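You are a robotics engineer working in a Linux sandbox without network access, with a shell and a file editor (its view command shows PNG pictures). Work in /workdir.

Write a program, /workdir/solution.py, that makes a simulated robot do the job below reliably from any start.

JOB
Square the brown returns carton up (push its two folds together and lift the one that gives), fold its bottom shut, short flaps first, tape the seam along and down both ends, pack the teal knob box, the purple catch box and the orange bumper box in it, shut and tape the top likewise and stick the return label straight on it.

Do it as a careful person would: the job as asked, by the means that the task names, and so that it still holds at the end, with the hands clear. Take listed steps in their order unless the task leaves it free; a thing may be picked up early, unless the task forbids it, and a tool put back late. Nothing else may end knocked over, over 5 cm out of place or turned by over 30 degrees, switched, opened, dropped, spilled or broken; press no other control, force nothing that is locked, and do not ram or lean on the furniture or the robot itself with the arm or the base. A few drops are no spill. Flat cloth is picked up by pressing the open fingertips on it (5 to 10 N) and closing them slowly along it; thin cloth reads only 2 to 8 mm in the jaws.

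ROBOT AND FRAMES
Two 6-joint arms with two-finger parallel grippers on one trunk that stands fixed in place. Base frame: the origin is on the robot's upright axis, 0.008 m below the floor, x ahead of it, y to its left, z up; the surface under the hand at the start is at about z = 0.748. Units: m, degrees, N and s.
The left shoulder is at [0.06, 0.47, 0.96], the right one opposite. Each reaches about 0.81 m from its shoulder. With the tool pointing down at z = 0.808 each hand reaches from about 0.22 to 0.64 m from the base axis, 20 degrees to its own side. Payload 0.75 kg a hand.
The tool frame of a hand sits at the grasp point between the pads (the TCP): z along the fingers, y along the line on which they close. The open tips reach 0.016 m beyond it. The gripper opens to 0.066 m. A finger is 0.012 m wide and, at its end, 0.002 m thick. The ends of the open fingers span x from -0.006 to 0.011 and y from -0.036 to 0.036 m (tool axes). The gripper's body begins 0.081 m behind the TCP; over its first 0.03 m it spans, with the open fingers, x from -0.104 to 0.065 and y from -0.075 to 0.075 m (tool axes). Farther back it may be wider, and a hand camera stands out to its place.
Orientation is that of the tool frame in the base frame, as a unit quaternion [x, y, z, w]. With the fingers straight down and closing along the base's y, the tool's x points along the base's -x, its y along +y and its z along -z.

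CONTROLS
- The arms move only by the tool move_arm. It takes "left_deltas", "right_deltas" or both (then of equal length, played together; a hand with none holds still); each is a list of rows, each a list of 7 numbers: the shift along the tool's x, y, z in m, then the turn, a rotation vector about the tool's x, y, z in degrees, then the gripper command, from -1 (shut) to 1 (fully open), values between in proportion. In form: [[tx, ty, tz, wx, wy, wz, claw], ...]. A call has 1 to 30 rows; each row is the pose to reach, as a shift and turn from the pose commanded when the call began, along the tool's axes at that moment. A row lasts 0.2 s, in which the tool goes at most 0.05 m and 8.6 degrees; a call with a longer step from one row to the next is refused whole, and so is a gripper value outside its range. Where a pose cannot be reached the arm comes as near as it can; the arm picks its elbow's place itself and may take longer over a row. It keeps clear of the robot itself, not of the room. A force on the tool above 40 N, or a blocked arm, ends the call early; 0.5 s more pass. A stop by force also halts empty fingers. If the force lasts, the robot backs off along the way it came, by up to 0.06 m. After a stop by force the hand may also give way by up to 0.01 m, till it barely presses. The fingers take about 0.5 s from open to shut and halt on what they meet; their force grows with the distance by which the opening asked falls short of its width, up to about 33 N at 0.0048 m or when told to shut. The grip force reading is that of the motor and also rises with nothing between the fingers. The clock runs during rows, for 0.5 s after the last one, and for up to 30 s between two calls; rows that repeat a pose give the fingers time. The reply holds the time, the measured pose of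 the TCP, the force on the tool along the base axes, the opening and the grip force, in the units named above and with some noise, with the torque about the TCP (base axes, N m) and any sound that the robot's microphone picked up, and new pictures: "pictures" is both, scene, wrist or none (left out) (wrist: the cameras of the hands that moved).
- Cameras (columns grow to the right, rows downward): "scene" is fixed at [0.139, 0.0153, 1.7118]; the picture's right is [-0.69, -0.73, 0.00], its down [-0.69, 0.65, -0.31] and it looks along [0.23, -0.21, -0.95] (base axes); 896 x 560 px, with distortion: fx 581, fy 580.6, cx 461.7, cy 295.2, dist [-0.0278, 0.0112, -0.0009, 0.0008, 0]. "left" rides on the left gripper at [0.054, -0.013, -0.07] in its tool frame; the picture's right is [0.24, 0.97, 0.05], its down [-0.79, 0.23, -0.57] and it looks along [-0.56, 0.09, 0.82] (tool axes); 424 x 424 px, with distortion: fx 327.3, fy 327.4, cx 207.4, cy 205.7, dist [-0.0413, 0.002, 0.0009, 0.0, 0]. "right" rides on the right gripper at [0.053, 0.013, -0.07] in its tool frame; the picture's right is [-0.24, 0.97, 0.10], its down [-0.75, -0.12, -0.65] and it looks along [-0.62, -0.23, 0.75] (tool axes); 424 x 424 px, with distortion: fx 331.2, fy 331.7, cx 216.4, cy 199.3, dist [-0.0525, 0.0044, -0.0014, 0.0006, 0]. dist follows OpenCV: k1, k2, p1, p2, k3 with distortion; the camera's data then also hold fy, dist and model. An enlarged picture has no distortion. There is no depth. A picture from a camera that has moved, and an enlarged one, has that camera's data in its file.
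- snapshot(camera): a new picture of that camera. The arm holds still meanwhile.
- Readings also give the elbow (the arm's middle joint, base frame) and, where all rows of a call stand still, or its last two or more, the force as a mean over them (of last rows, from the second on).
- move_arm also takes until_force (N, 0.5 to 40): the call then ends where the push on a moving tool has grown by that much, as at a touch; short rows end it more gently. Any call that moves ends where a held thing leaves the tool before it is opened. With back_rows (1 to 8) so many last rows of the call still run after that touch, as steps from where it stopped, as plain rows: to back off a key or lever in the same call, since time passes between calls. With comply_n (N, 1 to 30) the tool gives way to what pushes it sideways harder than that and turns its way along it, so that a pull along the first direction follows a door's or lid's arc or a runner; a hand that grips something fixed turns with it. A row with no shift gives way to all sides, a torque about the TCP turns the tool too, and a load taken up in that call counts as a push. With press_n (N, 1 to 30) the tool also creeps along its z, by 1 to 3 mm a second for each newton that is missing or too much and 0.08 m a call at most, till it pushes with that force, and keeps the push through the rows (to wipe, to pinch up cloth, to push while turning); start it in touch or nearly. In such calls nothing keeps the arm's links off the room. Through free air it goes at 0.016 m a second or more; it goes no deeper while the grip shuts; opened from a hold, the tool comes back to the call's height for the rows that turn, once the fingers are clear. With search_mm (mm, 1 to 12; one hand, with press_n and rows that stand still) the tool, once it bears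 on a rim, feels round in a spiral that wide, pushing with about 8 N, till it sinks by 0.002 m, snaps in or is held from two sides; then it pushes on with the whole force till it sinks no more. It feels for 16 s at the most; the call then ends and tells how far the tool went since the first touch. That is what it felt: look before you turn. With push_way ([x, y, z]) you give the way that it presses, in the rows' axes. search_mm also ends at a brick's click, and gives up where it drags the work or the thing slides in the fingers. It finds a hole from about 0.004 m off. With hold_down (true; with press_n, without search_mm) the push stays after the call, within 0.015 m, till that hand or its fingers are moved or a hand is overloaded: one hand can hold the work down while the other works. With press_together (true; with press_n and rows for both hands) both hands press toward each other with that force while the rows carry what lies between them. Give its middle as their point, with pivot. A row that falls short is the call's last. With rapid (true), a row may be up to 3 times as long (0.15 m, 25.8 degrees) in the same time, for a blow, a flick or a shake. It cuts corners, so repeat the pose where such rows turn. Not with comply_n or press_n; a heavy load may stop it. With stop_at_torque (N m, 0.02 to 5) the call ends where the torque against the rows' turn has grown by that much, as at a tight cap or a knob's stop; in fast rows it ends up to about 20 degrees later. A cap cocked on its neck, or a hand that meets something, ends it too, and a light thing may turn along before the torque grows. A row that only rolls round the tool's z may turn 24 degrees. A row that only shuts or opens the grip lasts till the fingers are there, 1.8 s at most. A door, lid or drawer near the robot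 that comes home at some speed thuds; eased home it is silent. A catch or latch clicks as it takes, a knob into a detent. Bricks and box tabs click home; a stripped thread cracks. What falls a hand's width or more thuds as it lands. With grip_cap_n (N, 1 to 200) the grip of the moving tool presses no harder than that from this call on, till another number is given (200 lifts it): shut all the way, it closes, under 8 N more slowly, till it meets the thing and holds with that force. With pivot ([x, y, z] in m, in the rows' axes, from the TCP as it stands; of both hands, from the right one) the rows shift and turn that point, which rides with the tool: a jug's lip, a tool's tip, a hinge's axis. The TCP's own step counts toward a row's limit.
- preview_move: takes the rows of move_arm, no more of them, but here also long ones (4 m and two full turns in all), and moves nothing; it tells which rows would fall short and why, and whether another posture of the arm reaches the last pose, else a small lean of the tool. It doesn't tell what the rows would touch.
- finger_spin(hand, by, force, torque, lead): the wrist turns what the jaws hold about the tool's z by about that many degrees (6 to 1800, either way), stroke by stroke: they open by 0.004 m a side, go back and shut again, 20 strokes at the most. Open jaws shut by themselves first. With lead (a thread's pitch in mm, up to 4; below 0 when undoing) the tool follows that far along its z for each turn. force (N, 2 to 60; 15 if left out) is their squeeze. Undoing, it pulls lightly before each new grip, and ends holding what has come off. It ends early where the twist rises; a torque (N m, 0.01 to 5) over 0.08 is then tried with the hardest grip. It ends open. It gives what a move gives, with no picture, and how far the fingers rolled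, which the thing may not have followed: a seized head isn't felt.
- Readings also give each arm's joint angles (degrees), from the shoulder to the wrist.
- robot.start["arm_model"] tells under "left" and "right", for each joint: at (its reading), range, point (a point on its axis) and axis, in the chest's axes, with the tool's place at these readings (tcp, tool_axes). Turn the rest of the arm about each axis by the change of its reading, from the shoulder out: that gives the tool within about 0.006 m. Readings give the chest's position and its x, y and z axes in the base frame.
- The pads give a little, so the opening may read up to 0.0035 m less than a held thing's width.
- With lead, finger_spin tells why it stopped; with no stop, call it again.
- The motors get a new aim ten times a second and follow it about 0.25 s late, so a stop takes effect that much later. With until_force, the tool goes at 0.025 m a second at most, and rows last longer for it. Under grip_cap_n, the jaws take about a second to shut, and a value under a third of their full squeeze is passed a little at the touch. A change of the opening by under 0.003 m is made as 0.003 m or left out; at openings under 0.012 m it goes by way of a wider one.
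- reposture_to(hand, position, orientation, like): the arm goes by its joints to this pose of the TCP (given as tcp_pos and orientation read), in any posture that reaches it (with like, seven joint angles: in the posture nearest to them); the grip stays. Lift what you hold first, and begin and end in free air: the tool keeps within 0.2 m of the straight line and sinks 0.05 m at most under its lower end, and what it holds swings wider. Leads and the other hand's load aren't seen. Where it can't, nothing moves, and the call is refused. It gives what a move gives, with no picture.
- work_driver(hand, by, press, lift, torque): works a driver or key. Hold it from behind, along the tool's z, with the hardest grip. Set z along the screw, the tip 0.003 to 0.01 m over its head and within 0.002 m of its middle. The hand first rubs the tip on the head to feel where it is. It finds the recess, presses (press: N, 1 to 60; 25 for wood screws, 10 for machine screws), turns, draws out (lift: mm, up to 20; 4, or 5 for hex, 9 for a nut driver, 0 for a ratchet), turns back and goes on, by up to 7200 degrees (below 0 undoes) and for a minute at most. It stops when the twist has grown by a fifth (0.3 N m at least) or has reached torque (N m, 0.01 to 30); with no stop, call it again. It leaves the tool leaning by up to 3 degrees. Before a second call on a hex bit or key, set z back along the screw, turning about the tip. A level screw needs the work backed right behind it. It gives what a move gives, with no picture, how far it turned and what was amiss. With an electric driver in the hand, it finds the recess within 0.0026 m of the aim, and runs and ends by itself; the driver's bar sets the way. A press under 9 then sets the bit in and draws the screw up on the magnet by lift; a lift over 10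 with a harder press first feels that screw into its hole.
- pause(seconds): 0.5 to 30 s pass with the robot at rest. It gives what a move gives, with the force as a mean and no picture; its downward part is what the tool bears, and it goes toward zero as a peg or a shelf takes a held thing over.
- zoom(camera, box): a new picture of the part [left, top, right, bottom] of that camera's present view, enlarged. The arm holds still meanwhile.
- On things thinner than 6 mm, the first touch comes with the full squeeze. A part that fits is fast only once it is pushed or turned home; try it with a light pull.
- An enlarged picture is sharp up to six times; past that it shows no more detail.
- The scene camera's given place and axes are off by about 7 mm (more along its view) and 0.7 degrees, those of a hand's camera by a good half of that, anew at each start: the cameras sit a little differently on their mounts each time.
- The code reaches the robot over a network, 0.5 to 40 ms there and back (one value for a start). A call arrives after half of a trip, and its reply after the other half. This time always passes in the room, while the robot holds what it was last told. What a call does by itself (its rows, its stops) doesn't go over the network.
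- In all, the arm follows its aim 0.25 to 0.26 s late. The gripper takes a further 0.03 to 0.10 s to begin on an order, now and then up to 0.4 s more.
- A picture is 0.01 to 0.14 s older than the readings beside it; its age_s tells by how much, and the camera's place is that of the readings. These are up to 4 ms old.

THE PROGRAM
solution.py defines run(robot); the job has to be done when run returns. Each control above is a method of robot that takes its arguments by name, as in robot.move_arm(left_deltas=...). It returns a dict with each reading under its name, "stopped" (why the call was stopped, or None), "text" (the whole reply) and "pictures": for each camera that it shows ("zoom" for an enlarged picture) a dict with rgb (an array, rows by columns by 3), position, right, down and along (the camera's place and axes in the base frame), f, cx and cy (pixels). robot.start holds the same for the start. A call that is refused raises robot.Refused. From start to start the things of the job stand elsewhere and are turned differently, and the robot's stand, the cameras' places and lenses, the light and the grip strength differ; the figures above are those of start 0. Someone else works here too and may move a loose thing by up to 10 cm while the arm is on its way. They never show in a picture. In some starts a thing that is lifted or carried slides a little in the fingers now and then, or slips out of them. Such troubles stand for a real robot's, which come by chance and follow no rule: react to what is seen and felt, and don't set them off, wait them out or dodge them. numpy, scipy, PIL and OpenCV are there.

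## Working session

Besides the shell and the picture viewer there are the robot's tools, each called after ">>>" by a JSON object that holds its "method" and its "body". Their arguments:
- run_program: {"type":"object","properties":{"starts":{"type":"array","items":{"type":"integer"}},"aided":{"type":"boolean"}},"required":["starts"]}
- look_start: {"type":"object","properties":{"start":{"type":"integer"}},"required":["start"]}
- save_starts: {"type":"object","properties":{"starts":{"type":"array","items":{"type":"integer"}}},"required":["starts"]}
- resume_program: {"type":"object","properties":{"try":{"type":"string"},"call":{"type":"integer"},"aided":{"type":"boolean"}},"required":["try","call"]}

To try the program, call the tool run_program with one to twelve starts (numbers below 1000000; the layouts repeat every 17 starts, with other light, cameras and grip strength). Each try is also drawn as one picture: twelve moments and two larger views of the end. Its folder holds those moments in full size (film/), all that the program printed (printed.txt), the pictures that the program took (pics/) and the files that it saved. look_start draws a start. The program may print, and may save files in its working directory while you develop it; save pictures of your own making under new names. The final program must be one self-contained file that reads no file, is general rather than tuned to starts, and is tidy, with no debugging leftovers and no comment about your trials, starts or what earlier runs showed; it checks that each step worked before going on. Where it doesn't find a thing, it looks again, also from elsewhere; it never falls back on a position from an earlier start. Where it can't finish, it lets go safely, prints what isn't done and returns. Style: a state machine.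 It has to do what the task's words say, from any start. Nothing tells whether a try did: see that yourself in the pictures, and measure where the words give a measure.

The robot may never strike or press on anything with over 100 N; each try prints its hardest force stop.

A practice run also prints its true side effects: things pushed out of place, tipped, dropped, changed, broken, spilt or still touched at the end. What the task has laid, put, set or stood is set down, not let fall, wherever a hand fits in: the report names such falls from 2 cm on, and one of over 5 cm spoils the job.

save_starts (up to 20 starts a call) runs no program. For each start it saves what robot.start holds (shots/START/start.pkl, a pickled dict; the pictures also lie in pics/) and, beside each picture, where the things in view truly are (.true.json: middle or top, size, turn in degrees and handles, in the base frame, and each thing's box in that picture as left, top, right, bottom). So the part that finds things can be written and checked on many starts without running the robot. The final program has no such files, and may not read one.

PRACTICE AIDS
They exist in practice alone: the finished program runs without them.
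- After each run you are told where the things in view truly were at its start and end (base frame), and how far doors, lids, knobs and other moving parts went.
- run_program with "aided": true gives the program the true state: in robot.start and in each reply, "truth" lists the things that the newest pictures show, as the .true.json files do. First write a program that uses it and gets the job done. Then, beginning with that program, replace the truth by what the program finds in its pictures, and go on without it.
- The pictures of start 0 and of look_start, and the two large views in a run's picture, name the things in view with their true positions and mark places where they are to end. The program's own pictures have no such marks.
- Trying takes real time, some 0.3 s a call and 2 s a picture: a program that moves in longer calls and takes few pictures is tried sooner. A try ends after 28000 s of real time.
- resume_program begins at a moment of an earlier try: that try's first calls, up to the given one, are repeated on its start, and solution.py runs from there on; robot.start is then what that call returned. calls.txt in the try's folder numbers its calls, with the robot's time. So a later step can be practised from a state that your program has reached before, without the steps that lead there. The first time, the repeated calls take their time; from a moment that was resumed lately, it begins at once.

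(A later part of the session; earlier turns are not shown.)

```bash
cd /workdir && ls && wc -l src/*.py
```

```text
B
G
L
P
__pycache__
_e.py
build.sh
cache
dry.py
dry.sh
ed.py
exp
last.sh
mk.sh
mont.py
off.py
pics
runs
shots
sim.py
solution.py
src
start0
v
   156 src/dev0.py
    83 src/harness.py
   204 src/p1_geometry.py
   361 src/p2_motion.py
   210 src/p3_cameras.py
   151 src/p4_fitting.py
   196 src/p5_things.py
   347 src/p6_bench.py
   381 src/p7_carton.py
   126 src/p8_boxes.py
   143 src/p9_tape.py
    42 src/p9b_label.py
   192 src/p9c_job.py
    10 src/q_run.py
  2602 total
```

```bash
cd /workdir && cat src/p9c_job.py src/q_run.py exp/dev.py src/harness.py
```

```text
# ---------------------------------------------------------------- the job

MOST_SETBACKS = 4  # in one state before the job is given up


class State(enum.Enum):
    SURVEY = enum.auto()
    MAKE_ROOM = enum.auto()
    OPEN_UP = enum.auto()
    SQUARE = enum.auto()
    SET_IN_PLACE = enum.auto()
    FOLD_SHORT = enum.auto()
    FOLD_LONG = enum.auto()
    TAKE_GUN = enum.auto()
    TAPE = enum.auto()
    RETURN_GUN = enum.auto()
    TURN_OVER = enum.auto()
    PACK = enum.auto()
    TAKE_LABEL = enum.auto()
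    STICK_LABEL = enum.auto()
    RUB_LABEL = enum.auto()
    RECOVER = enum.auto()
    WITHDRAW = enum.auto()
    DONE = enum.auto()


class Job:
    """The state machine. Each state has a method of its name that returns the next state.

    A state that finds that its step has not worked raises Setback; it is then begun anew by way of RECOVER.
    """

    def __init__(self, robot):
        self.mover = Mover(robot)
        self.bench = Bench(self.mover)
        self.to_do = ["squaring up", "bottom", *BOXES, "top", LABEL]
        self.strokes = []  # of the tape gun, still to be made on this seam
        self.gun_home = None
        self.interrupted = State.SURVEY
        self.setbacks = Counter()

    @property
    def carton(self):
        return self.bench.things[CARTON]

    @property
    def step(self):
        return self.interrupted, len(self.to_do)

    def holds(self, name):
        return any(arm.cargo.name == name for arm in self.mover.arms.values())

    def set_back(self, state, trouble):
        """Counts a setback; after too many in one step, the job is wound up."""
        print(f"Setback in {state.name}: {trouble}")
        if state is not State.RECOVER:
            self.interrupted = state
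        self.setbacks[self.step] += 1
        if self.setbacks[self.step] > MOST_SETBACKS:
            if self.interrupted is State.WITHDRAW:
                return State.DONE
            self.interrupted = State.WITHDRAW
        return State.RECOVER

    def survey(self):
        for hand in HANDS:
            self.mover.anchor(hand)
        self.bench.survey()
        LOG("edge", self.bench.edge)
        return State.MAKE_ROOM

    def make_room(self):
        bench = self.bench
        goal = place_to_open(bench)
        LOG("drag", (goal - bench.things[FLAT].params)[:2])
        clear_boxes(bench, opening_room(self.mover, goal))
        if np.linalg.norm(goal - bench.things[FLAT].params) > 0.01:
            drag_flat(bench, goal)
        return State.OPEN_UP

    def open_up(self):
        pop_open(self.bench, (0, -0.0015, 0.001)[self.setbacks[self.step] % 3])
        return State.SQUARE

    def square(self):
        overfold(self.bench)
        require(abs(self.carton.corner - 90) < 10, "the carton is not square")
        self.to_do.remove("squaring up")
        return State.SET_IN_PLACE

    def set_in_place(self):
        bench = self.bench
        goal = work_spot(bench, UPRIGHT if self.carton.posture == UPRIGHT else BOTTOM_UP)
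        if self.carton.posture == goal.posture and alike(self.carton.params, goal.params):
            return State.PACK if self.to_do[0] in BOXES else State.FOLD_SHORT
        stand = next_stand(bench, goal)
        later = turning_room(goal, turning_spot(bench, goal)) if goal.posture == BOTTOM_UP else []
        clear_boxes(bench, [stand.footprint, goal.footprint, *later])
        carry_by_flap(bench, stand)
        require(alike(self.carton.params, stand.params), "the carton is not where it was to stand")
        return State.SET_IN_PLACE

    def fold_short(self):
        sides = [side for side in SHORT_FLAPS if self.carton.flaps[side] < FOLDED]
        for side in sides:
            if self.carton.flaps[side] < HALF_FOLDED:
                fold_flap(self.bench, side)
            crease_flap(self.bench, side)
        self.bench.look(CARTON, step_back=True, flaps=sides)
        require(self.carton.flaps[SHORT_FLAPS].min() >= FOLDED, "a short flap has sprung back")
        return State.FOLD_LONG

    def fold_long(self):
        for side in LONG_FLAPS:
            if self.carton.flaps[side] < HALF_FOLDED:
                fold_flap(self.bench, side)
        self.bench.look(CARTON, step_back=True, flaps=LONG_FLAPS)
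        require(self.carton.flaps[LONG_FLAPS].min() >= HALF_FOLDED, "a long flap has sprung back")
        self.strokes = [*FIRST_HALF, *SECOND_HALF]
        return State.TAKE_GUN

    def take_gun(self):
        if not self.holds(GUN):
            grip_gun(self.bench)
            if self.gun_home is None:
                self.gun_home = self.bench.things[GUN].params
            self.bench.lift(RIGHT, HELD_GUN, 0.06)
        return State.TAPE if self.strokes else State.RETURN_GUN

    def tape(self):
        if not self.holds(GUN):
            return State.TAKE_GUN
        tape_seam(self.bench, self.strokes)
        return State.RETURN_GUN

    def return_gun(self):
        if self.holds(GUN):
            lay_gun(self.bench, self.gun_home)
        if not alike(self.bench.look(GUN, [RIGHT]).params, self.gun_home, 1.8):
            return State.TAKE_GUN
        self.gun_home = None
        return State.TURN_OVER if self.to_do.pop(0) == "bottom" else State.TAKE_LABEL

    def turn_over(self):
        if self.carton.posture != UPRIGHT:
            goal = turning_spot(self.bench, self.carton)
            clear_boxes(self.bench, turning_room(self.carton, goal))
            turn_over(self.bench, goal)
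        return State.SET_IN_PLACE

    def pack(self):
        pack_box(self.bench, self.bench.things[self.to_do[0]])
        self.to_do.pop(0)
        return State.PACK if self.to_do[0] in BOXES else State.FOLD_SHORT

    def take_label(self):
        if not self.holds(LABEL):
            take_label(self.bench)
        return State.STICK_LABEL

    def stick_label(self):
        stick_label(self.bench)
        return State.RUB_LABEL

    def rub_label(self):
        self.to_do.remove(LABEL)
        return State.WITHDRAW

    def recover(self):
        self.bench.free_hands()
        for hand, arm in self.mover.arms.items():
            if arm.cargo.name in BOXES:
                put_box_back(self.bench, hand)
        if self.interrupted is not State.WITHDRAW:
            self.bench.find_carton()
        if self.interrupted in (State.OPEN_UP, State.SQUARE):
            return State.OPEN_UP if CARTON in self.bench.things else State.MAKE_ROOM
        if self.interrupted in (State.FOLD_SHORT, State.FOLD_LONG, State.PACK) and min(self.carton.flaps[LONG_FLAPS]) < UNFOLDED:
            return State.SET_IN_PLACE
        return self.interrupted

    def withdraw(self):
        if self.holds(GUN):
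            lay_gun(self.bench, self.gun_home)
        for hand, arm in self.mover.arms.items():
            if arm.cargo is not EMPTY:
                self.mover.let_down([hand])
                self.bench.free_hands()
        self.bench.park()
        return State.DONE


def run(robot):
    job, state = Job(robot), State.SURVEY
    setbacks = Counter()
    while state is not State.DONE:
        try:
            state = getattr(job, state.name.lower())()
        except (Setback, robot.Refused) as trouble:
            state = job.set_back(state, trouble)
    if job.to_do:
        print("Not done:", ", ".join(job.to_do))
def run(robot):
    robot = Spy(robot)
    if STATE: tag, job = RESTORE(robot); state = State[tag]
    else: job, state = Job(robot), State.SURVEY
    while True:
        SAVE(state.name, job)
        if state.name in (STOP, 'DONE'): break
        try:
            state = getattr(job, state.name.lower())()
        except Exception as e:
            LOG('FAIL', '<'.join(f.name for f in traceback.extract_tb(e.__traceback__)[:0:-1] if f.name not in ('play', '_play2', 'require')), repr(e)[:150]); job.bench.eyes.scene(vec(0.42, -0.15, 0.8), 0.4); LOG('T')
            if not isinstance(e, (Setback, robot.Refused)): LOG(traceback.format_exc()[-400:]); break
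            state = job.set_back(state, e)
def print(*a): LOG('PRINT', *a)


# ======== DEV HARNESS
import pickle, time, json, traceback, base64, zlib, io
np.set_printoptions(precision=3, suppress=True, linewidth=220)
_log = open('log.txt', 'w'); _T = {'t': 0, 'n': 0, 'truth': {}, 'views': 0, 'w0': time.time()}
def LOG(*a):
    _log.write(f"[{_T['n']} {_T['t']:.0f}] " + ' '.join(f'{x:.3g}' if isinstance(x, (float, np.floating)) else '(' + ' '.join(f'{v:.3f}' if abs(v) < 2 and v else f'{v:.0f}' for v in x.ravel()) + ')' if isinstance(x, np.ndarray) else str(x) for x in a) + (TELL(a) if a[0] in ('carton', 'find', 'T') else '') + '\n'); _log.flush()
def TELL(a):
    T = _T['truth']; o = []
    if a[0] == 'find':
        t = T.get({FLAT: 'c', GUN: 'red tape gun'}.get(a[1], a[1]))
        return f" | {t['centre']} {t['yaw']}" if t else ''
    for k, t in T.items():
        if 'now' in t and k[:2] == 'c ' and abs(t['now']) > 1.5 and 'back wall' not in k and 'right wall' not in k: o.append(''.join(w[0] for w in k.split()[1:3]).upper() + f"={t['now']:.0f}")
        elif k == 'c': o.append(f"{t['centre']} y{t['yaw']} t{t['tilt']}")
    return ' | ' + ' '.join(sorted(o)) if o else ''
def TRACE(mover, bench, shot=False, at=None):
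    e = [((mover.true_pose(h)[0] - mover.arms[h].pose[0]) * 1000).round() + 0.0 for h in HANDS]
    if shot: bench.eyes.scene((mover.true_pose(LEFT)[0] + mover.true_pose(RIGHT)[0]) / 2 if at is None else at, 0.25)
    g, c, o = _T['truth'].get('red tape gun'), _T['truth'].get('c'), []
    if shot and g and c and mover.arms[RIGHT].cargo.name == GUN:
        k = bench.things[CARTON]; yaw = k.yaw + wrap(c['yaw'] - k.yaw, 180); al, ac = heading(yaw), heading(yaw + 90)
        mid = c['centre'] + ac * 0.0768 * np.sign((k.centre - c['centre']) @ ac) + 0.0525 * Z
        u = unit(vec(*g['centre']) - g['handles'][0]); v = unit(np.cross(u, ac)); rol = g['centre'] + 0.1295 * u - 0.0755 * v - mid
        p, ax = mover.true_pose(RIGHT); nom = (p + ax @ HELD_GUN.nose - k.top()) @ k.axes; tr = vec(rol @ al, rol @ ac, rol[2])
        o = ['ROL', str((tr * 1000).round().astype(int).tolist()).replace(' ', ''), 'd', str(((tr - nom) * 1000).round().astype(int).tolist()).replace(' ', ''), f"lean{math.degrees(math.atan2(u @ al, -u[2])) - 10.4:.0f} t{g['tilt']} w{mover.opening(RIGHT) * 1000:.1f}"]
    LOG('T' if shot else 't', *[str(x.astype(int).tolist()).replace(' ','') for x in e], *o)
class Spy:
    def __init__(s, r):
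        s._r = r; s.Refused = r.Refused; s.start = r.start; s.note(r.start)
    def note(s, r):
        _T['t'] = r.get('time_s', _T['t'])
        if r.get('truth'): _T['truth'] = {**_T['truth'], **{t['name'].replace('brown returns carton', 'c').strip(): t for t in r['truth']}}
        if 'left_tcp_pos' in r:
            with open('readings.txt', 'a') as f: f.write(json.dumps([_T['n']] + [r.get(h + k) for h in HANDS for k in ('_tcp_pos', '_force', '_gripper_width')], default=list) + '\n')
        ex = {k: v for k, v in r.items() if not k.startswith(('left_', 'right_', 'chest')) and 'allow' not in k and 'taken' not in k and 'times;' not in k and k not in ('text', 'pictures', 'truth', 'time_s', 'arm_model', 'stops so far') and v is not None}
        if ex: LOG('  !!', ex)
        return r
    def __getattr__(s, name):
        def call(**k):
            _T['n'] += 1
            if name in ('move_arm', 'pause'): _T['truth'] = {}
            return s.note(getattr(s._r, name)(**k))
        return call
def DUMP(tag, views, **extra):
    out = []
    for v in views:
        d = dict(v.__dict__); d['fields'] = {}; d['rgb'] = cv2.imencode('.png', v.rgb)[1]; out.append(d)
    if 'others' in extra: extra['others'] = [tuple(s) for s in extra['others']]
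    pickle.dump((out, extra), open(f"look_{_T['n']:03d}_{tag}.pkl", 'wb'))
_view = Eyes.view
def _view2(s, *a):
    v = _view(s, *a); v.truth = _T['truth']; return v
Eyes.view = _view2
class _P(pickle.Pickler):
    def persistent_id(s, o):
        if isinstance(o, Spy): return ('robot',)
        if o is EMPTY: return ('g', 'EMPTY')
        if isinstance(o, type) and globals().get(o.__name__) is o: return ('g', o.__name__)
        if isinstance(o, Thing): return ('thing', o.name, o.params)
        if isinstance(o, np.ndarray) and o.dtype == np.uint8: return ('img', o.shape)
class _U(pickle.Unpickler):
    def persistent_load(s, k):
        if k[0] == 'robot': return s.robot
        if k[0] == 'g': return globals()[k[1]]
        if k[0] == 'img': return np.zeros(k[1], np.uint8)
        t = things_of_the_job()[k[1]]; t.params = k[2]; return t
def SAVE(tag, obj):
    with open(f"state_{_T['n']:03d}.pkl", 'wb') as f: _P(f).dump((_T['n'], tag, obj))
    LOG('==== STATE', tag)
def RESTORE(robot):
    u = _U(io.BytesIO(zlib.decompress(base64.b64decode(STATE)))); u.robot = robot; _T['n'], tag, obj = u.load(); return tag, obj
def SPOT(*a): pass
_play = Mover.play
def _play2(s, steps, *a, **k):
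    _play(s, steps, *a, **k)
    if 'left_moment' in s.reading:
        with open('kp.txt', 'a') as f:
            for h in steps:
                p, ax = s.arms[h].sent; qr = s.read_joints(h)
                f.write(json.dumps([h, nearest(inverse(h, p + TIPS_PAST_TCP * ax[:, 2], ax), qr), qr, s.reading[h + '_force'], s.reading[h + '_moment'], _T['n']], default=list) + '\n')
Mover.play = _play2
```

>>> {"method": "run_program", "body": {"starts": [0,8,10,13,14,7], "aided": true}}

```text
start 0: the program ran to its end; ended at 680 s after 368 calls; force stops 0; side effects: the hand isn't clear of w bumper box; picture: runs/080_start0/film.png
truly, at the start (base frame, m): brown returns carton middle [0.357, -0.201, 0.75], turned -76.0 degrees; teal knob box middle [0.276, 0.021, 0.766], turned 25.0 degrees; brown returns carton inside top [0.313, -0.212, 0.826], turned -76.0 degrees; purple catch box middle [0.389, 0.064, 0.765], turned 85.0 degrees; orange bumper box middle [0.256, 0.129, 0.763], turned 48.0 degrees; return label middle [0.53, 0.081, 0.823], turned -108.0 degrees; door panel middle [0.395, 0.228, 0.763], turned 4.0 degrees; door panel middle [0.26, 0.218, 0.763], turned 4.0 degrees; label feeder middle [0.554, 0.073, 0.785], turned -108.0 degrees; brown returns carton front bottom flap middle [0.27, -0.223, 0.75], turned to 0.0 degrees (shut 90.0, open 0.0); brown returns carton left bottom flap middle [0.266, -0.188, 0.756], turned to 0.0 degrees (shut 90.0, open 0.0); brown returns carton left wall middle [0.348, -0.167, 0.756], turned to 2.0 degrees (shut 90.0, open 0.0); brown returns carton back wall middle [0.393, -0.346, 0.759], turned to 178.0 degrees (shut 90.0, open 0.0); brown returns carton back bottom flap middle [0.307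, -0.368, 0.759], turned to 0.0 degrees (shut 90.0, open 0.0); brown returns carton left top flap middle [0.43, -0.146, 0.756], turned to 0.0 degrees (shut 90.0, open 0.0); brown returns carton front top flap middle [0.443, -0.179, 0.75], turned to 0.0 degrees (shut 90.0, open 0.0)
truly, at the end (base frame, m): brown returns carton middle [0.405, -0.104, 0.8], turned -35.0 degrees; teal knob box middle [0.35, -0.131, 0.772], turned 55.0 degrees; brown returns carton inside top [0.361, -0.167, 0.756], turned -35.0 degrees; purple catch box middle [0.4, -0.165, 0.771], turned 56.0 degrees; orange bumper box middle [0.256, 0.129, 0.763], turned 48.0 degrees; return label middle [0.53, 0.081, 0.823], turned -108.0 degrees; door panel middle [0.26, 0.218, 0.763], turned 4.0 degrees; door panel middle [0.395, 0.228, 0.763], turned 4.0 degrees; plain stile middle [0.362, 0.326, 0.757], turned -176.0 degrees; brown returns carton left wall middle [0.269, -0.103, 0.8], turned to 90.2 degrees (shut 90.0, open 0.0); brown returns carton left top flap middle [0.269, -0.103, 0.885], turned to 0.7 degrees (shut 90.0, open 0.0); brown returns carton left bottom flap middle [0.3, -0.125, 0.753], turned to 90.0 degrees (shut 90.0, open 0.0); brown returns carton front bottom flap middle [0.383, -0.135, 0.75], turned to 90.3 degrees (shut 90.0, open 0.0); brown returns carton front top flap middle [0.405, -0.103, 0.889], turned to -1.0 degrees (shut 90.0, open 0.0); label feeder middle [0.554, 0.073, 0.785], turned -108.0 degrees; brown returns carton back bottom flap middle [0.338, -0.198, 0.75], turned to 90.3 degrees (shut 90.0, open 0.0)
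truly, parts that move: brown returns carton front bottom flap turns from 90 (shut) to 0 (open) degrees: 0 at the start, -2.4 to 90.5 on the way, 90.3 at the end; brown returns carton left bottom flap turns from 90 (shut) to 0 (open) degrees: 0 at the start, 0 to 157.7 on the way, 90 at the end; brown returns carton left wall turns from 90 (shut) to 0 (open) degrees: 2 at the start, 2 to 135 on the way, 90.2 at the end; brown returns carton back wall turns from 90 (shut) to 0 (open) degrees: 178 at the start, 45 to 178 on the way, 89.8 at the end; brown returns carton back bottom flap turns from 90 (shut) to 0 (open) degrees: 0 at the start, -5.5 to 90.4 on the way, 90.3 at the end; brown returns carton left top flap turns from 90 (shut) to 0 (open) degrees: 0 at the start, 0 to 0.7 on the way, 0.7 at the end; brown returns carton front top flap turns from 90 (shut) to 0 (open) degrees: 0 at the start, -3.2 to 5.3 on the way, -1 at the end; brown returns carton back top flap turns from 90 (shut) to 0 (open) degrees: 0 at the start, -2.3 to 11.9 on the way, 0.1 at the end

start 8: the program ran to its end; ended at 1157 s after 622 calls; force stops 0; side effects: w return label is still touched; picture: runs/080_start8/film.png
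truly, at the start (base frame, m): brown returns carton middle [0.425, -0.079, 0.751], turned -82.0 degrees; teal knob box middle [0.298, 0.101, 0.768], turned -127.0 degrees; brown returns carton inside top [0.381, -0.084, 0.828], turned -82.0 degrees; purple catch box middle [0.426, 0.172, 0.767], turned 122.0 degrees; orange bumper box middle [0.327, 0.226, 0.765], turned 44.0 degrees; return label middle [0.551, 0.173, 0.824], turned -88.0 degrees; brown returns carton left bottom flap middle [0.336, -0.055, 0.757], turned to 0.0 degrees (shut 90.0, open 0.0); brown returns carton front bottom flap middle [0.337, -0.09, 0.751], turned to 0.0 degrees (shut 90.0, open 0.0); brown returns carton left wall middle [0.421, -0.044, 0.757], turned to 2.0 degrees (shut 90.0, open 0.0); brown returns carton back bottom flap middle [0.357, -0.239, 0.76], turned to 0.0 degrees (shut 90.0, open 0.0); door panel middle [0.325, 0.322, 0.764], turned -1.0 degrees; brown returns carton back wall middle [0.445, -0.227, 0.76], turned to 178.0 degrees (shut 90.0, open 0.0); brown returns carton left top flap middle [0.505, -0.033, 0.757], turned to 0.0 degrees (shut 90.0, open 0.0); door panel middle [0.472, 0.317, 0.764], turned 8.0 degrees; brown returns carton front top flap middle [0.513, -0.067, 0.751], turned to 0.0 degrees (shut 90.0, open 0.0); label feeder middle [0.577, 0.174, 0.787], turned -88.0 degrees
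truly, at the end (base frame, m): brown returns carton middle [0.388, -0.016, 0.801], turned 54.0 degrees; return label middle [0.267, 0.471, 0.974], turned 0.0 degrees; door panel middle [0.325, 0.322, 0.764], turned -1.0 degrees; plain stile middle [0.429, 0.44, 0.759], turned -179.0 degrees; red tape gun middle [0.424, -0.413, 0.778], turned -18.0 degrees; locking bar middle [0.287, 0.696, 0.758], turned -86.0 degrees; door panel middle [0.472, 0.317, 0.764], turned 8.0 degrees
truly, parts that move: brown returns carton left bottom flap turns from 90 (shut) to 0 (open) degrees: 0 at the start, -0.1 to 160.8 on the way, 89.7 at the end; brown returns carton front bottom flap turns from 90 (shut) to 0 (open) degrees: 0 at the start, 0 to 90.6 on the way, 90 at the end; brown returns carton left wall turns from 90 (shut) to 0 (open) degrees: 2 at the start, 2 to 135 on the way, 89.2 at the end; brown returns carton back bottom flap turns from 90 (shut) to 0 (open) degrees: 0 at the start, -7 to 90.6 on the way, 90 at the end; brown returns carton back wall turns from 90 (shut) to 0 (open) degrees: 178 at the start, 45 to 178 on the way, 90.8 at the end; brown returns carton left top flap turns from 90 (shut) to 0 (open) degrees: 0 at the start, 0 to 155.6 on the way, 92.7 at the end; brown returns carton front top flap turns from 90 (shut) to 0 (open) degrees: 0 at the start, -0.5 to 90.6 on the way, 90.4 at the end; brown returns carton right bottom flap turns from 90 (shut) to 0 (open) degrees: -0 at the start, -0 to 161.6 on the way, 89.7 at the end

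start 10: the program ran to its end; ended at 609 s after 327 calls; force stops 1, the hardest at 40 N; side effects: none; picture: runs/080_start10/film.png
truly, at the start (base frame, m): teal knob box middle [0.402, 0.041, 0.764], turned 4.0 degrees; brown returns carton inside top [0.488, -0.126, 0.825], turned -105.0 degrees; purple catch box middle [0.544, 0.079, 0.763], turned -51.0 degrees; orange bumper box middle [0.406, 0.161, 0.761], turned -22.0 degrees; return label middle [0.656, 0.113, 0.822], turned -89.0 degrees; locking bar middle [0.367, 0.644, 0.756], turned -90.0 degrees; brown returns carton back bottom flap middle [0.406, -0.259, 0.758], turned to 0.0 degrees (shut 90.0, open 0.0); brown returns carton front bottom flap middle [0.445, -0.114, 0.748], turned to 0.0 degrees (shut 90.0, open 0.0); brown returns carton right bottom flap middle [0.401, -0.294, 0.751], turned to -0.0 degrees (shut 90.0, open 0.0); brown returns carton left bottom flap middle [0.458, -0.081, 0.755], turned to 0.0 degrees (shut 90.0, open 0.0); brown returns carton back wall middle [0.492, -0.282, 0.758], turned to 178.0 degrees (shut 90.0, open 0.0); brown returns carton right wall middle [0.482, -0.316, 0.751], turned to 2.0 degrees (shut 90.0, open 0.0); brown returns carton left wall middle [0.54, -0.103, 0.755], turned to 2.0 degrees (shut 90.0, open 0.0); door leaflet middle [0.773, 0.645, 0.879], turned -87.0 degrees; brown returns carton back top flap middle [0.577, -0.305, 0.758], turned to 0.0 degrees (shut 90.0, open 0.0); brown returns carton right top flap middle [0.564, -0.338, 0.751], turned to -0.0 degrees (shut 90.0, open 0.0)
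truly, at the end (base frame, m): brown returns carton middle [0.293, -0.06, 0.873], turned -55.0 degrees; teal knob box middle [0.435, 0.089, 0.764], turned -28.0 degrees; brown returns carton inside top [0.357, -0.016, 0.918], turned -55.0 degrees; purple catch box middle [0.544, 0.079, 0.763], turned -51.0 degrees; return label middle [0.656, 0.113, 0.822], turned -89.0 degrees; locking bar middle [0.367, 0.644, 0.756], turned -90.0 degrees; door panel middle [0.396, 0.278, 0.762], turned -9.0 degrees; plain stile middle [0.507, 0.386, 0.757], turned -177.0 degrees; door panel middle [0.546, 0.284, 0.762], turned 4.0 degrees
truly, parts that move: brown returns carton back bottom flap turns from 90 (shut) to 0 (open) degrees: 0 at the start, -6.5 to 90.5 on the way, 90.4 at the end; brown returns carton front bottom flap turns from 90 (shut) to 0 (open) degrees: 0 at the start, -2.4 to 90.5 on the way, 90.4 at the end; brown returns carton right bottom flap turns from 90 (shut) to 0 (open) degrees: -0 at the start, -0 to 160.5 on the way, 93.2 at the end; brown returns carton left bottom flap turns from 90 (shut) to 0 (open) degrees: 0 at the start, 0 to 164.3 on the way, 92.7 at the end; brown returns carton back wall turns from 90 (shut) to 0 (open) degrees: 178 at the start, 45 to 178 on the way, 92.6 at the end; brown returns carton right wall turns from 90 (shut) to 0 (open) degrees: 2 at the start, 2 to 135 on the way, 87.4 at the end; brown returns carton left wall turns from 90 (shut) to 0 (open) degrees: 2 at the start, 2 to 135 on the way, 87.4 at the end; brown returns carton back top flap turns from 90 (shut) to 0 (open) degrees: 0 at the start, -2.6 to 1.6 on the way, 1 at the end

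start 13: the program ran to its end; ended at 590 s after 328 calls; force stops 0; side effects: w carton back bottom is still touched; picture: runs/080_start13/film.png
truly, at the start (base frame, m): brown returns carton middle [0.429, -0.13, 0.74], turned -95.0 degrees; teal knob box middle [0.383, 0.149, 0.757], turned -165.0 degrees; brown returns carton inside top [0.385, -0.127, 0.816], turned -95.0 degrees; purple catch box middle [0.495, 0.078, 0.756], turned -95.0 degrees; orange bumper box middle [0.374, 0.044, 0.754], turned 146.0 degrees; return label middle [0.609, 0.075, 0.813], turned -86.0 degrees; brown returns carton back wall middle [0.417, -0.28, 0.749], turned to 178.0 degrees (shut 90.0, open 0.0); brown returns carton back bottom flap middle [0.328, -0.272, 0.749], turned to 0.0 degrees (shut 90.0, open 0.0); brown returns carton back top flap middle [0.505, -0.287, 0.749], turned to 0.0 degrees (shut 90.0, open 0.0); brown returns carton front bottom flap middle [0.341, -0.123, 0.74], turned to 0.0 degrees (shut 90.0, open 0.0); brown returns carton left wall middle [0.432, -0.096, 0.746], turned to 2.0 degrees (shut 90.0, open 0.0); brown returns carton left bottom flap middle [0.348, -0.088, 0.746], turned to 0.0 degrees (shut 90.0, open 0.0); brown returns carton front top flap middle [0.518, -0.138, 0.74], turned to 0.0 degrees (shut 90.0, open 0.0); brown returns carton left top flap middle [0.517, -0.103, 0.746], turned to 0.0 degrees (shut 90.0, open 0.0); door panel middle [0.387, 0.247, 0.753], turned 9.0 degrees; red tape gun middle [0.494, -0.486, 0.767], turned 47.0 degrees
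truly, at the end (base frame, m): brown returns carton middle [0.227, 0.5, 0.892], turned -16.0 degrees; teal knob box middle [0.383, 0.149, 0.757], turned -165.0 degrees; purple catch box middle [0.495, 0.078, 0.756], turned -95.0 degrees; orange bumper box middle [0.392, 0.059, 0.754], turned 176.0 degrees; return label middle [0.609, 0.075, 0.813], turned -86.0 degrees; brown returns carton back bottom flap middle [0.282, 0.494, 1.005], turned to 90.5 degrees (shut 90.0, open 0.0); brown returns carton left bottom flap middle [0.199, 0.505, 1.002], turned to 95.0 degrees (shut 90.0, open 0.0); brown returns carton back wall middle [0.304, 0.552, 1.014], turned to 90.6 degrees (shut 90.0, open 0.0); brown returns carton front bottom flap middle [0.243, 0.468, 0.943], turned to 90.5 degrees (shut 90.0, open 0.0); brown returns carton right bottom flap middle [0.328, 0.469, 0.94], turned to 94.8 degrees (shut 90.0, open 0.0); brown returns carton left wall middle [0.168, 0.554, 1.001], turned to 89.4 degrees (shut 90.0, open 0.0); brown returns carton right wall middle [0.363, 0.498, 0.906], turned to 89.4 degrees (shut 90.0, open 0.0); brown returns carton back top flap middle [0.309, 0.633, 0.977], turned to 0.8 degrees (shut 90.0, open 0.0); brown returns carton left top flap middle [0.174, 0.631, 0.965], turned to 1.3 degrees (shut 90.0, open 0.0); brown returns carton right top flap middle [0.368, 0.575, 0.87], turned to 0.1 degrees (shut 90.0, open 0.0); red tape gun middle [0.491, -0.488, 0.767], turned 49.0 degrees
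truly, parts that move: brown returns carton back wall turns from 90 (shut) to 0 (open) degrees: 178 at the start, 45 to 178 on the way, 90.6 at the end; brown returns carton back bottom flap turns from 90 (shut) to 0 (open) degrees: 0 at the start, -5.8 to 90.7 on the way, 90.5 at the end; brown returns carton back top flap turns from 90 (shut) to 0 (open) degrees: 0 at the start, -2.9 to 8.9 on the way, 0.8 at the end; brown returns carton front bottom flap turns from 90 (shut) to 0 (open) degrees: 0 at the start, -3.6 to 90.8 on the way, 90.5 at the end; brown returns carton left wall turns from 90 (shut) to 0 (open) degrees: 2 at the start, 2 to 135 on the way, 89.4 at the end; brown returns carton left bottom flap turns from 90 (shut) to 0 (open) degrees: 0 at the start, 0 to 164.5 on the way, 95 at the end; brown returns carton front top flap turns from 90 (shut) to 0 (open) degrees: 0 at the start, -4.2 to 1.6 on the way, 0.1 at the end; brown returns carton left top flap turns from 90 (shut) to 0 (open) degrees: 0 at the start, 0 to 6.1 on the way, 1.3 at the end

start 14: the program ran to its end; ended at 1109 s after 584 calls; force stops 0; side effects: none; picture: runs/080_start14/film.png
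truly, at the start (base frame, m): brown returns carton middle [0.415, -0.106, 0.744], turned -89.0 degrees; teal knob box middle [0.327, 0.061, 0.761], turned -16.0 degrees; brown returns carton inside top [0.371, -0.107, 0.821], turned -89.0 degrees; purple catch box middle [0.414, 0.151, 0.76], turned 84.0 degrees; orange bumper box middle [0.304, 0.163, 0.758], turned -74.0 degrees; return label middle [0.534, 0.127, 0.818], turned -89.0 degrees; brown returns carton left bottom flap middle [0.329, -0.073, 0.751], turned to 0.0 degrees (shut 90.0, open 0.0); brown returns carton front bottom flap middle [0.326, -0.108, 0.744], turned to 0.0 degrees (shut 90.0, open 0.0); brown returns carton left wall middle [0.414, -0.071, 0.751], turned to 2.0 degrees (shut 90.0, open 0.0); brown returns carton back bottom flap middle [0.33, -0.258, 0.753], turned to 0.0 degrees (shut 90.0, open 0.0); brown returns carton back wall middle [0.419, -0.256, 0.753], turned to 178.0 degrees (shut 90.0, open 0.0); brown returns carton left top flap middle [0.499, -0.069, 0.751], turned to 0.0 degrees (shut 90.0, open 0.0); brown returns carton front top flap middle [0.504, -0.104, 0.744], turned to 0.0 degrees (shut 90.0, open 0.0); brown returns carton back top flap middle [0.508, -0.254, 0.753], turned to 0.0 degrees (shut 90.0, open 0.0); door panel middle [0.32, 0.292, 0.758], turned 1.0 degrees; door panel middle [0.456, 0.295, 0.758], turned 1.0 degrees
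truly, at the end (base frame, m): brown returns carton middle [0.413, -0.101, 0.795], turned -36.0 degrees; return label middle [0.379, -0.136, 0.847], turned -127.0 degrees; red tape gun middle [0.455, -0.481, 0.772], turned 63.0 degrees; plain stile middle [0.427, 0.394, 0.752], turned -179.0 degrees; door panel middle [0.32, 0.292, 0.758], turned 1.0 degrees; brown returns carton back top flap middle [0.346, -0.195, 0.845], turned to 90.6 degrees (shut 90.0, open 0.0); brown returns carton back wall middle [0.323, -0.226, 0.795], turned to 90.1 degrees (shut 90.0, open 0.0); brown returns carton right top flap middle [0.428, -0.206, 0.838], turned to 95.1 degrees (shut 90.0, open 0.0); door panel middle [0.456, 0.295, 0.758], turned 1.0 degrees; brown returns carton right wall middle [0.459, -0.228, 0.795], turned to 89.9 degrees (shut 90.0, open 0.0); brown returns carton left top flap middle [0.308, -0.12, 0.838], turned to 95.1 degrees (shut 90.0, open 0.0); brown returns carton front top flap middle [0.391, -0.132, 0.845], turned to 90.7 degrees (shut 90.0, open 0.0); brown returns carton left wall middle [0.277, -0.098, 0.795], turned to 89.9 degrees (shut 90.0, open 0.0)
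truly, parts that move: brown returns carton left bottom flap turns from 90 (shut) to 0 (open) degrees: 0 at the start, -0.6 to 161.9 on the way, 89.7 at the end; brown returns carton front bottom flap turns from 90 (shut) to 0 (open) degrees: 0 at the start, 0 to 90.5 on the way, 90 at the end; brown returns carton left wall turns from 90 (shut) to 0 (open) degrees: 2 at the start, 2 to 135 on the way, 89.9 at the end; brown returns carton back bottom flap turns from 90 (shut) to 0 (open) degrees: 0 at the start, -4.5 to 90.5 on the way, 90 at the end; brown returns carton back wall turns from 90 (shut) to 0 (open) degrees: 178 at the start, 45 to 178 on the way, 90.1 at the end; brown returns carton left top flap turns from 90 (shut) to 0 (open) degrees: 0 at the start, -0.9 to 164.6 on the way, 95.1 at the end; brown returns carton front top flap turns from 90 (shut) to 0 (open) degrees: 0 at the start, -5.7 to 90.9 on the way, 90.7 at the end; brown returns carton back top flap turns from 90 (shut) to 0 (open) degrees: 0 at the start, -2.4 to 90.8 on the way, 90.6 at the end

start 7: the program ran to its end; ended at 1092 s after 564 calls; force stops 3, the hardest at 40 N; side effects: w carton front top is still touched; picture: runs/080_start7/film.png
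truly, at the start (base frame, m): brown returns carton middle [0.413, -0.122, 0.738], turned -74.0 degrees; teal knob box middle [0.402, 0.063, 0.754], turned 118.0 degrees; brown returns carton inside top [0.371, -0.135, 0.815], turned -74.0 degrees; purple catch box middle [0.505, 0.095, 0.753], turned -105.0 degrees; orange bumper box middle [0.451, 0.188, 0.751], turned -95.0 degrees; return label middle [0.665, 0.141, 0.812], turned -98.0 degrees; brown returns carton left bottom flap middle [0.322, -0.113, 0.745], turned to 0.0 degrees (shut 90.0, open 0.0); brown returns carton front bottom flap middle [0.328, -0.148, 0.738], turned to 0.0 degrees (shut 90.0, open 0.0); brown returns carton left wall middle [0.403, -0.089, 0.745], turned to 2.0 degrees (shut 90.0, open 0.0); door panel middle [0.425, 0.292, 0.752], turned -2.0 degrees; brown returns carton back bottom flap middle [0.371, -0.291, 0.747], turned to 0.0 degrees (shut 90.0, open 0.0); brown returns carton left top flap middle [0.485, -0.065, 0.745], turned to 0.0 degrees (shut 90.0, open 0.0); brown returns carton back wall middle [0.456, -0.266, 0.747], turned to 178.0 degrees (shut 90.0, open 0.0); brown returns carton front top flap middle [0.499, -0.097, 0.738], turned to 0.0 degrees (shut 90.0, open 0.0); brown returns carton back top flap middle [0.541, -0.241, 0.747], turned to 0.0 degrees (shut 90.0, open 0.0); door panel middle [0.57, 0.275, 0.752], turned -16.0 degrees
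truly, at the end (base frame, m): brown returns carton middle [0.317, 0.546, 1.0], turned -25.0 degrees; return label middle [0.665, 0.141, 0.812], turned -98.0 degrees; brown returns carton front top flap middle [0.292, 0.488, 1.004], turned to 90.4 degrees (shut 90.0, open 0.0); brown returns carton back top flap middle [0.25, 0.452, 0.95], turned to 90.4 degrees (shut 90.0, open 0.0); brown returns carton right top flap middle [0.334, 0.446, 0.948], turned to 91.8 degrees (shut 90.0, open 0.0); brown returns carton left wall middle [0.181, 0.554, 0.986], turned to 90.8 degrees (shut 90.0, open 0.0); brown returns carton back wall middle [0.236, 0.473, 0.892], turned to 89.1 degrees (shut 90.0, open 0.0); brown returns carton right wall middle [0.371, 0.466, 0.907], turned to 90.8 degrees (shut 90.0, open 0.0); door panel middle [0.425, 0.292, 0.752], turned -2.0 degrees; red tape gun middle [0.507, -0.457, 0.765], turned 43.0 degrees; plain stile middle [0.598, 0.372, 0.746], turned 174.0 degrees
truly, parts that move: brown returns carton left bottom flap turns from 90 (shut) to 0 (open) degrees: 0 at the start, -0.3 to 159.9 on the way, 89.7 at the end; brown returns carton front bottom flap turns from 90 (shut) to 0 (open) degrees: 0 at the start, -2.6 to 90.7 on the way, 89.9 at the end; brown returns carton left wall turns from 90 (shut) to 0 (open) degrees: 2 at the start, 2 to 135 on the way, 90.8 at the end; brown returns carton back bottom flap turns from 90 (shut) to 0 (open) degrees: 0 at the start, -5.8 to 90.5 on the way, 89.9 at the end; brown returns carton left top flap turns from 90 (shut) to 0 (open) degrees: 0 at the start, -0.2 to 159.6 on the way, 92.2 at the end; brown returns carton back wall turns from 90 (shut) to 0 (open) degrees: 178 at the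 start, 45 to 178 on the way, 89.1 at the end; brown returns carton front top flap turns from 90 (shut) to 0 (open) degrees: 0 at the start, -1.3 to 90.6 on the way, 90.4 at the end; brown returns carton back top flap turns from 90 (shut) to 0 (open) degrees: 0 at the start, -3 to 90.7 on the way, 90.4 at the end
```

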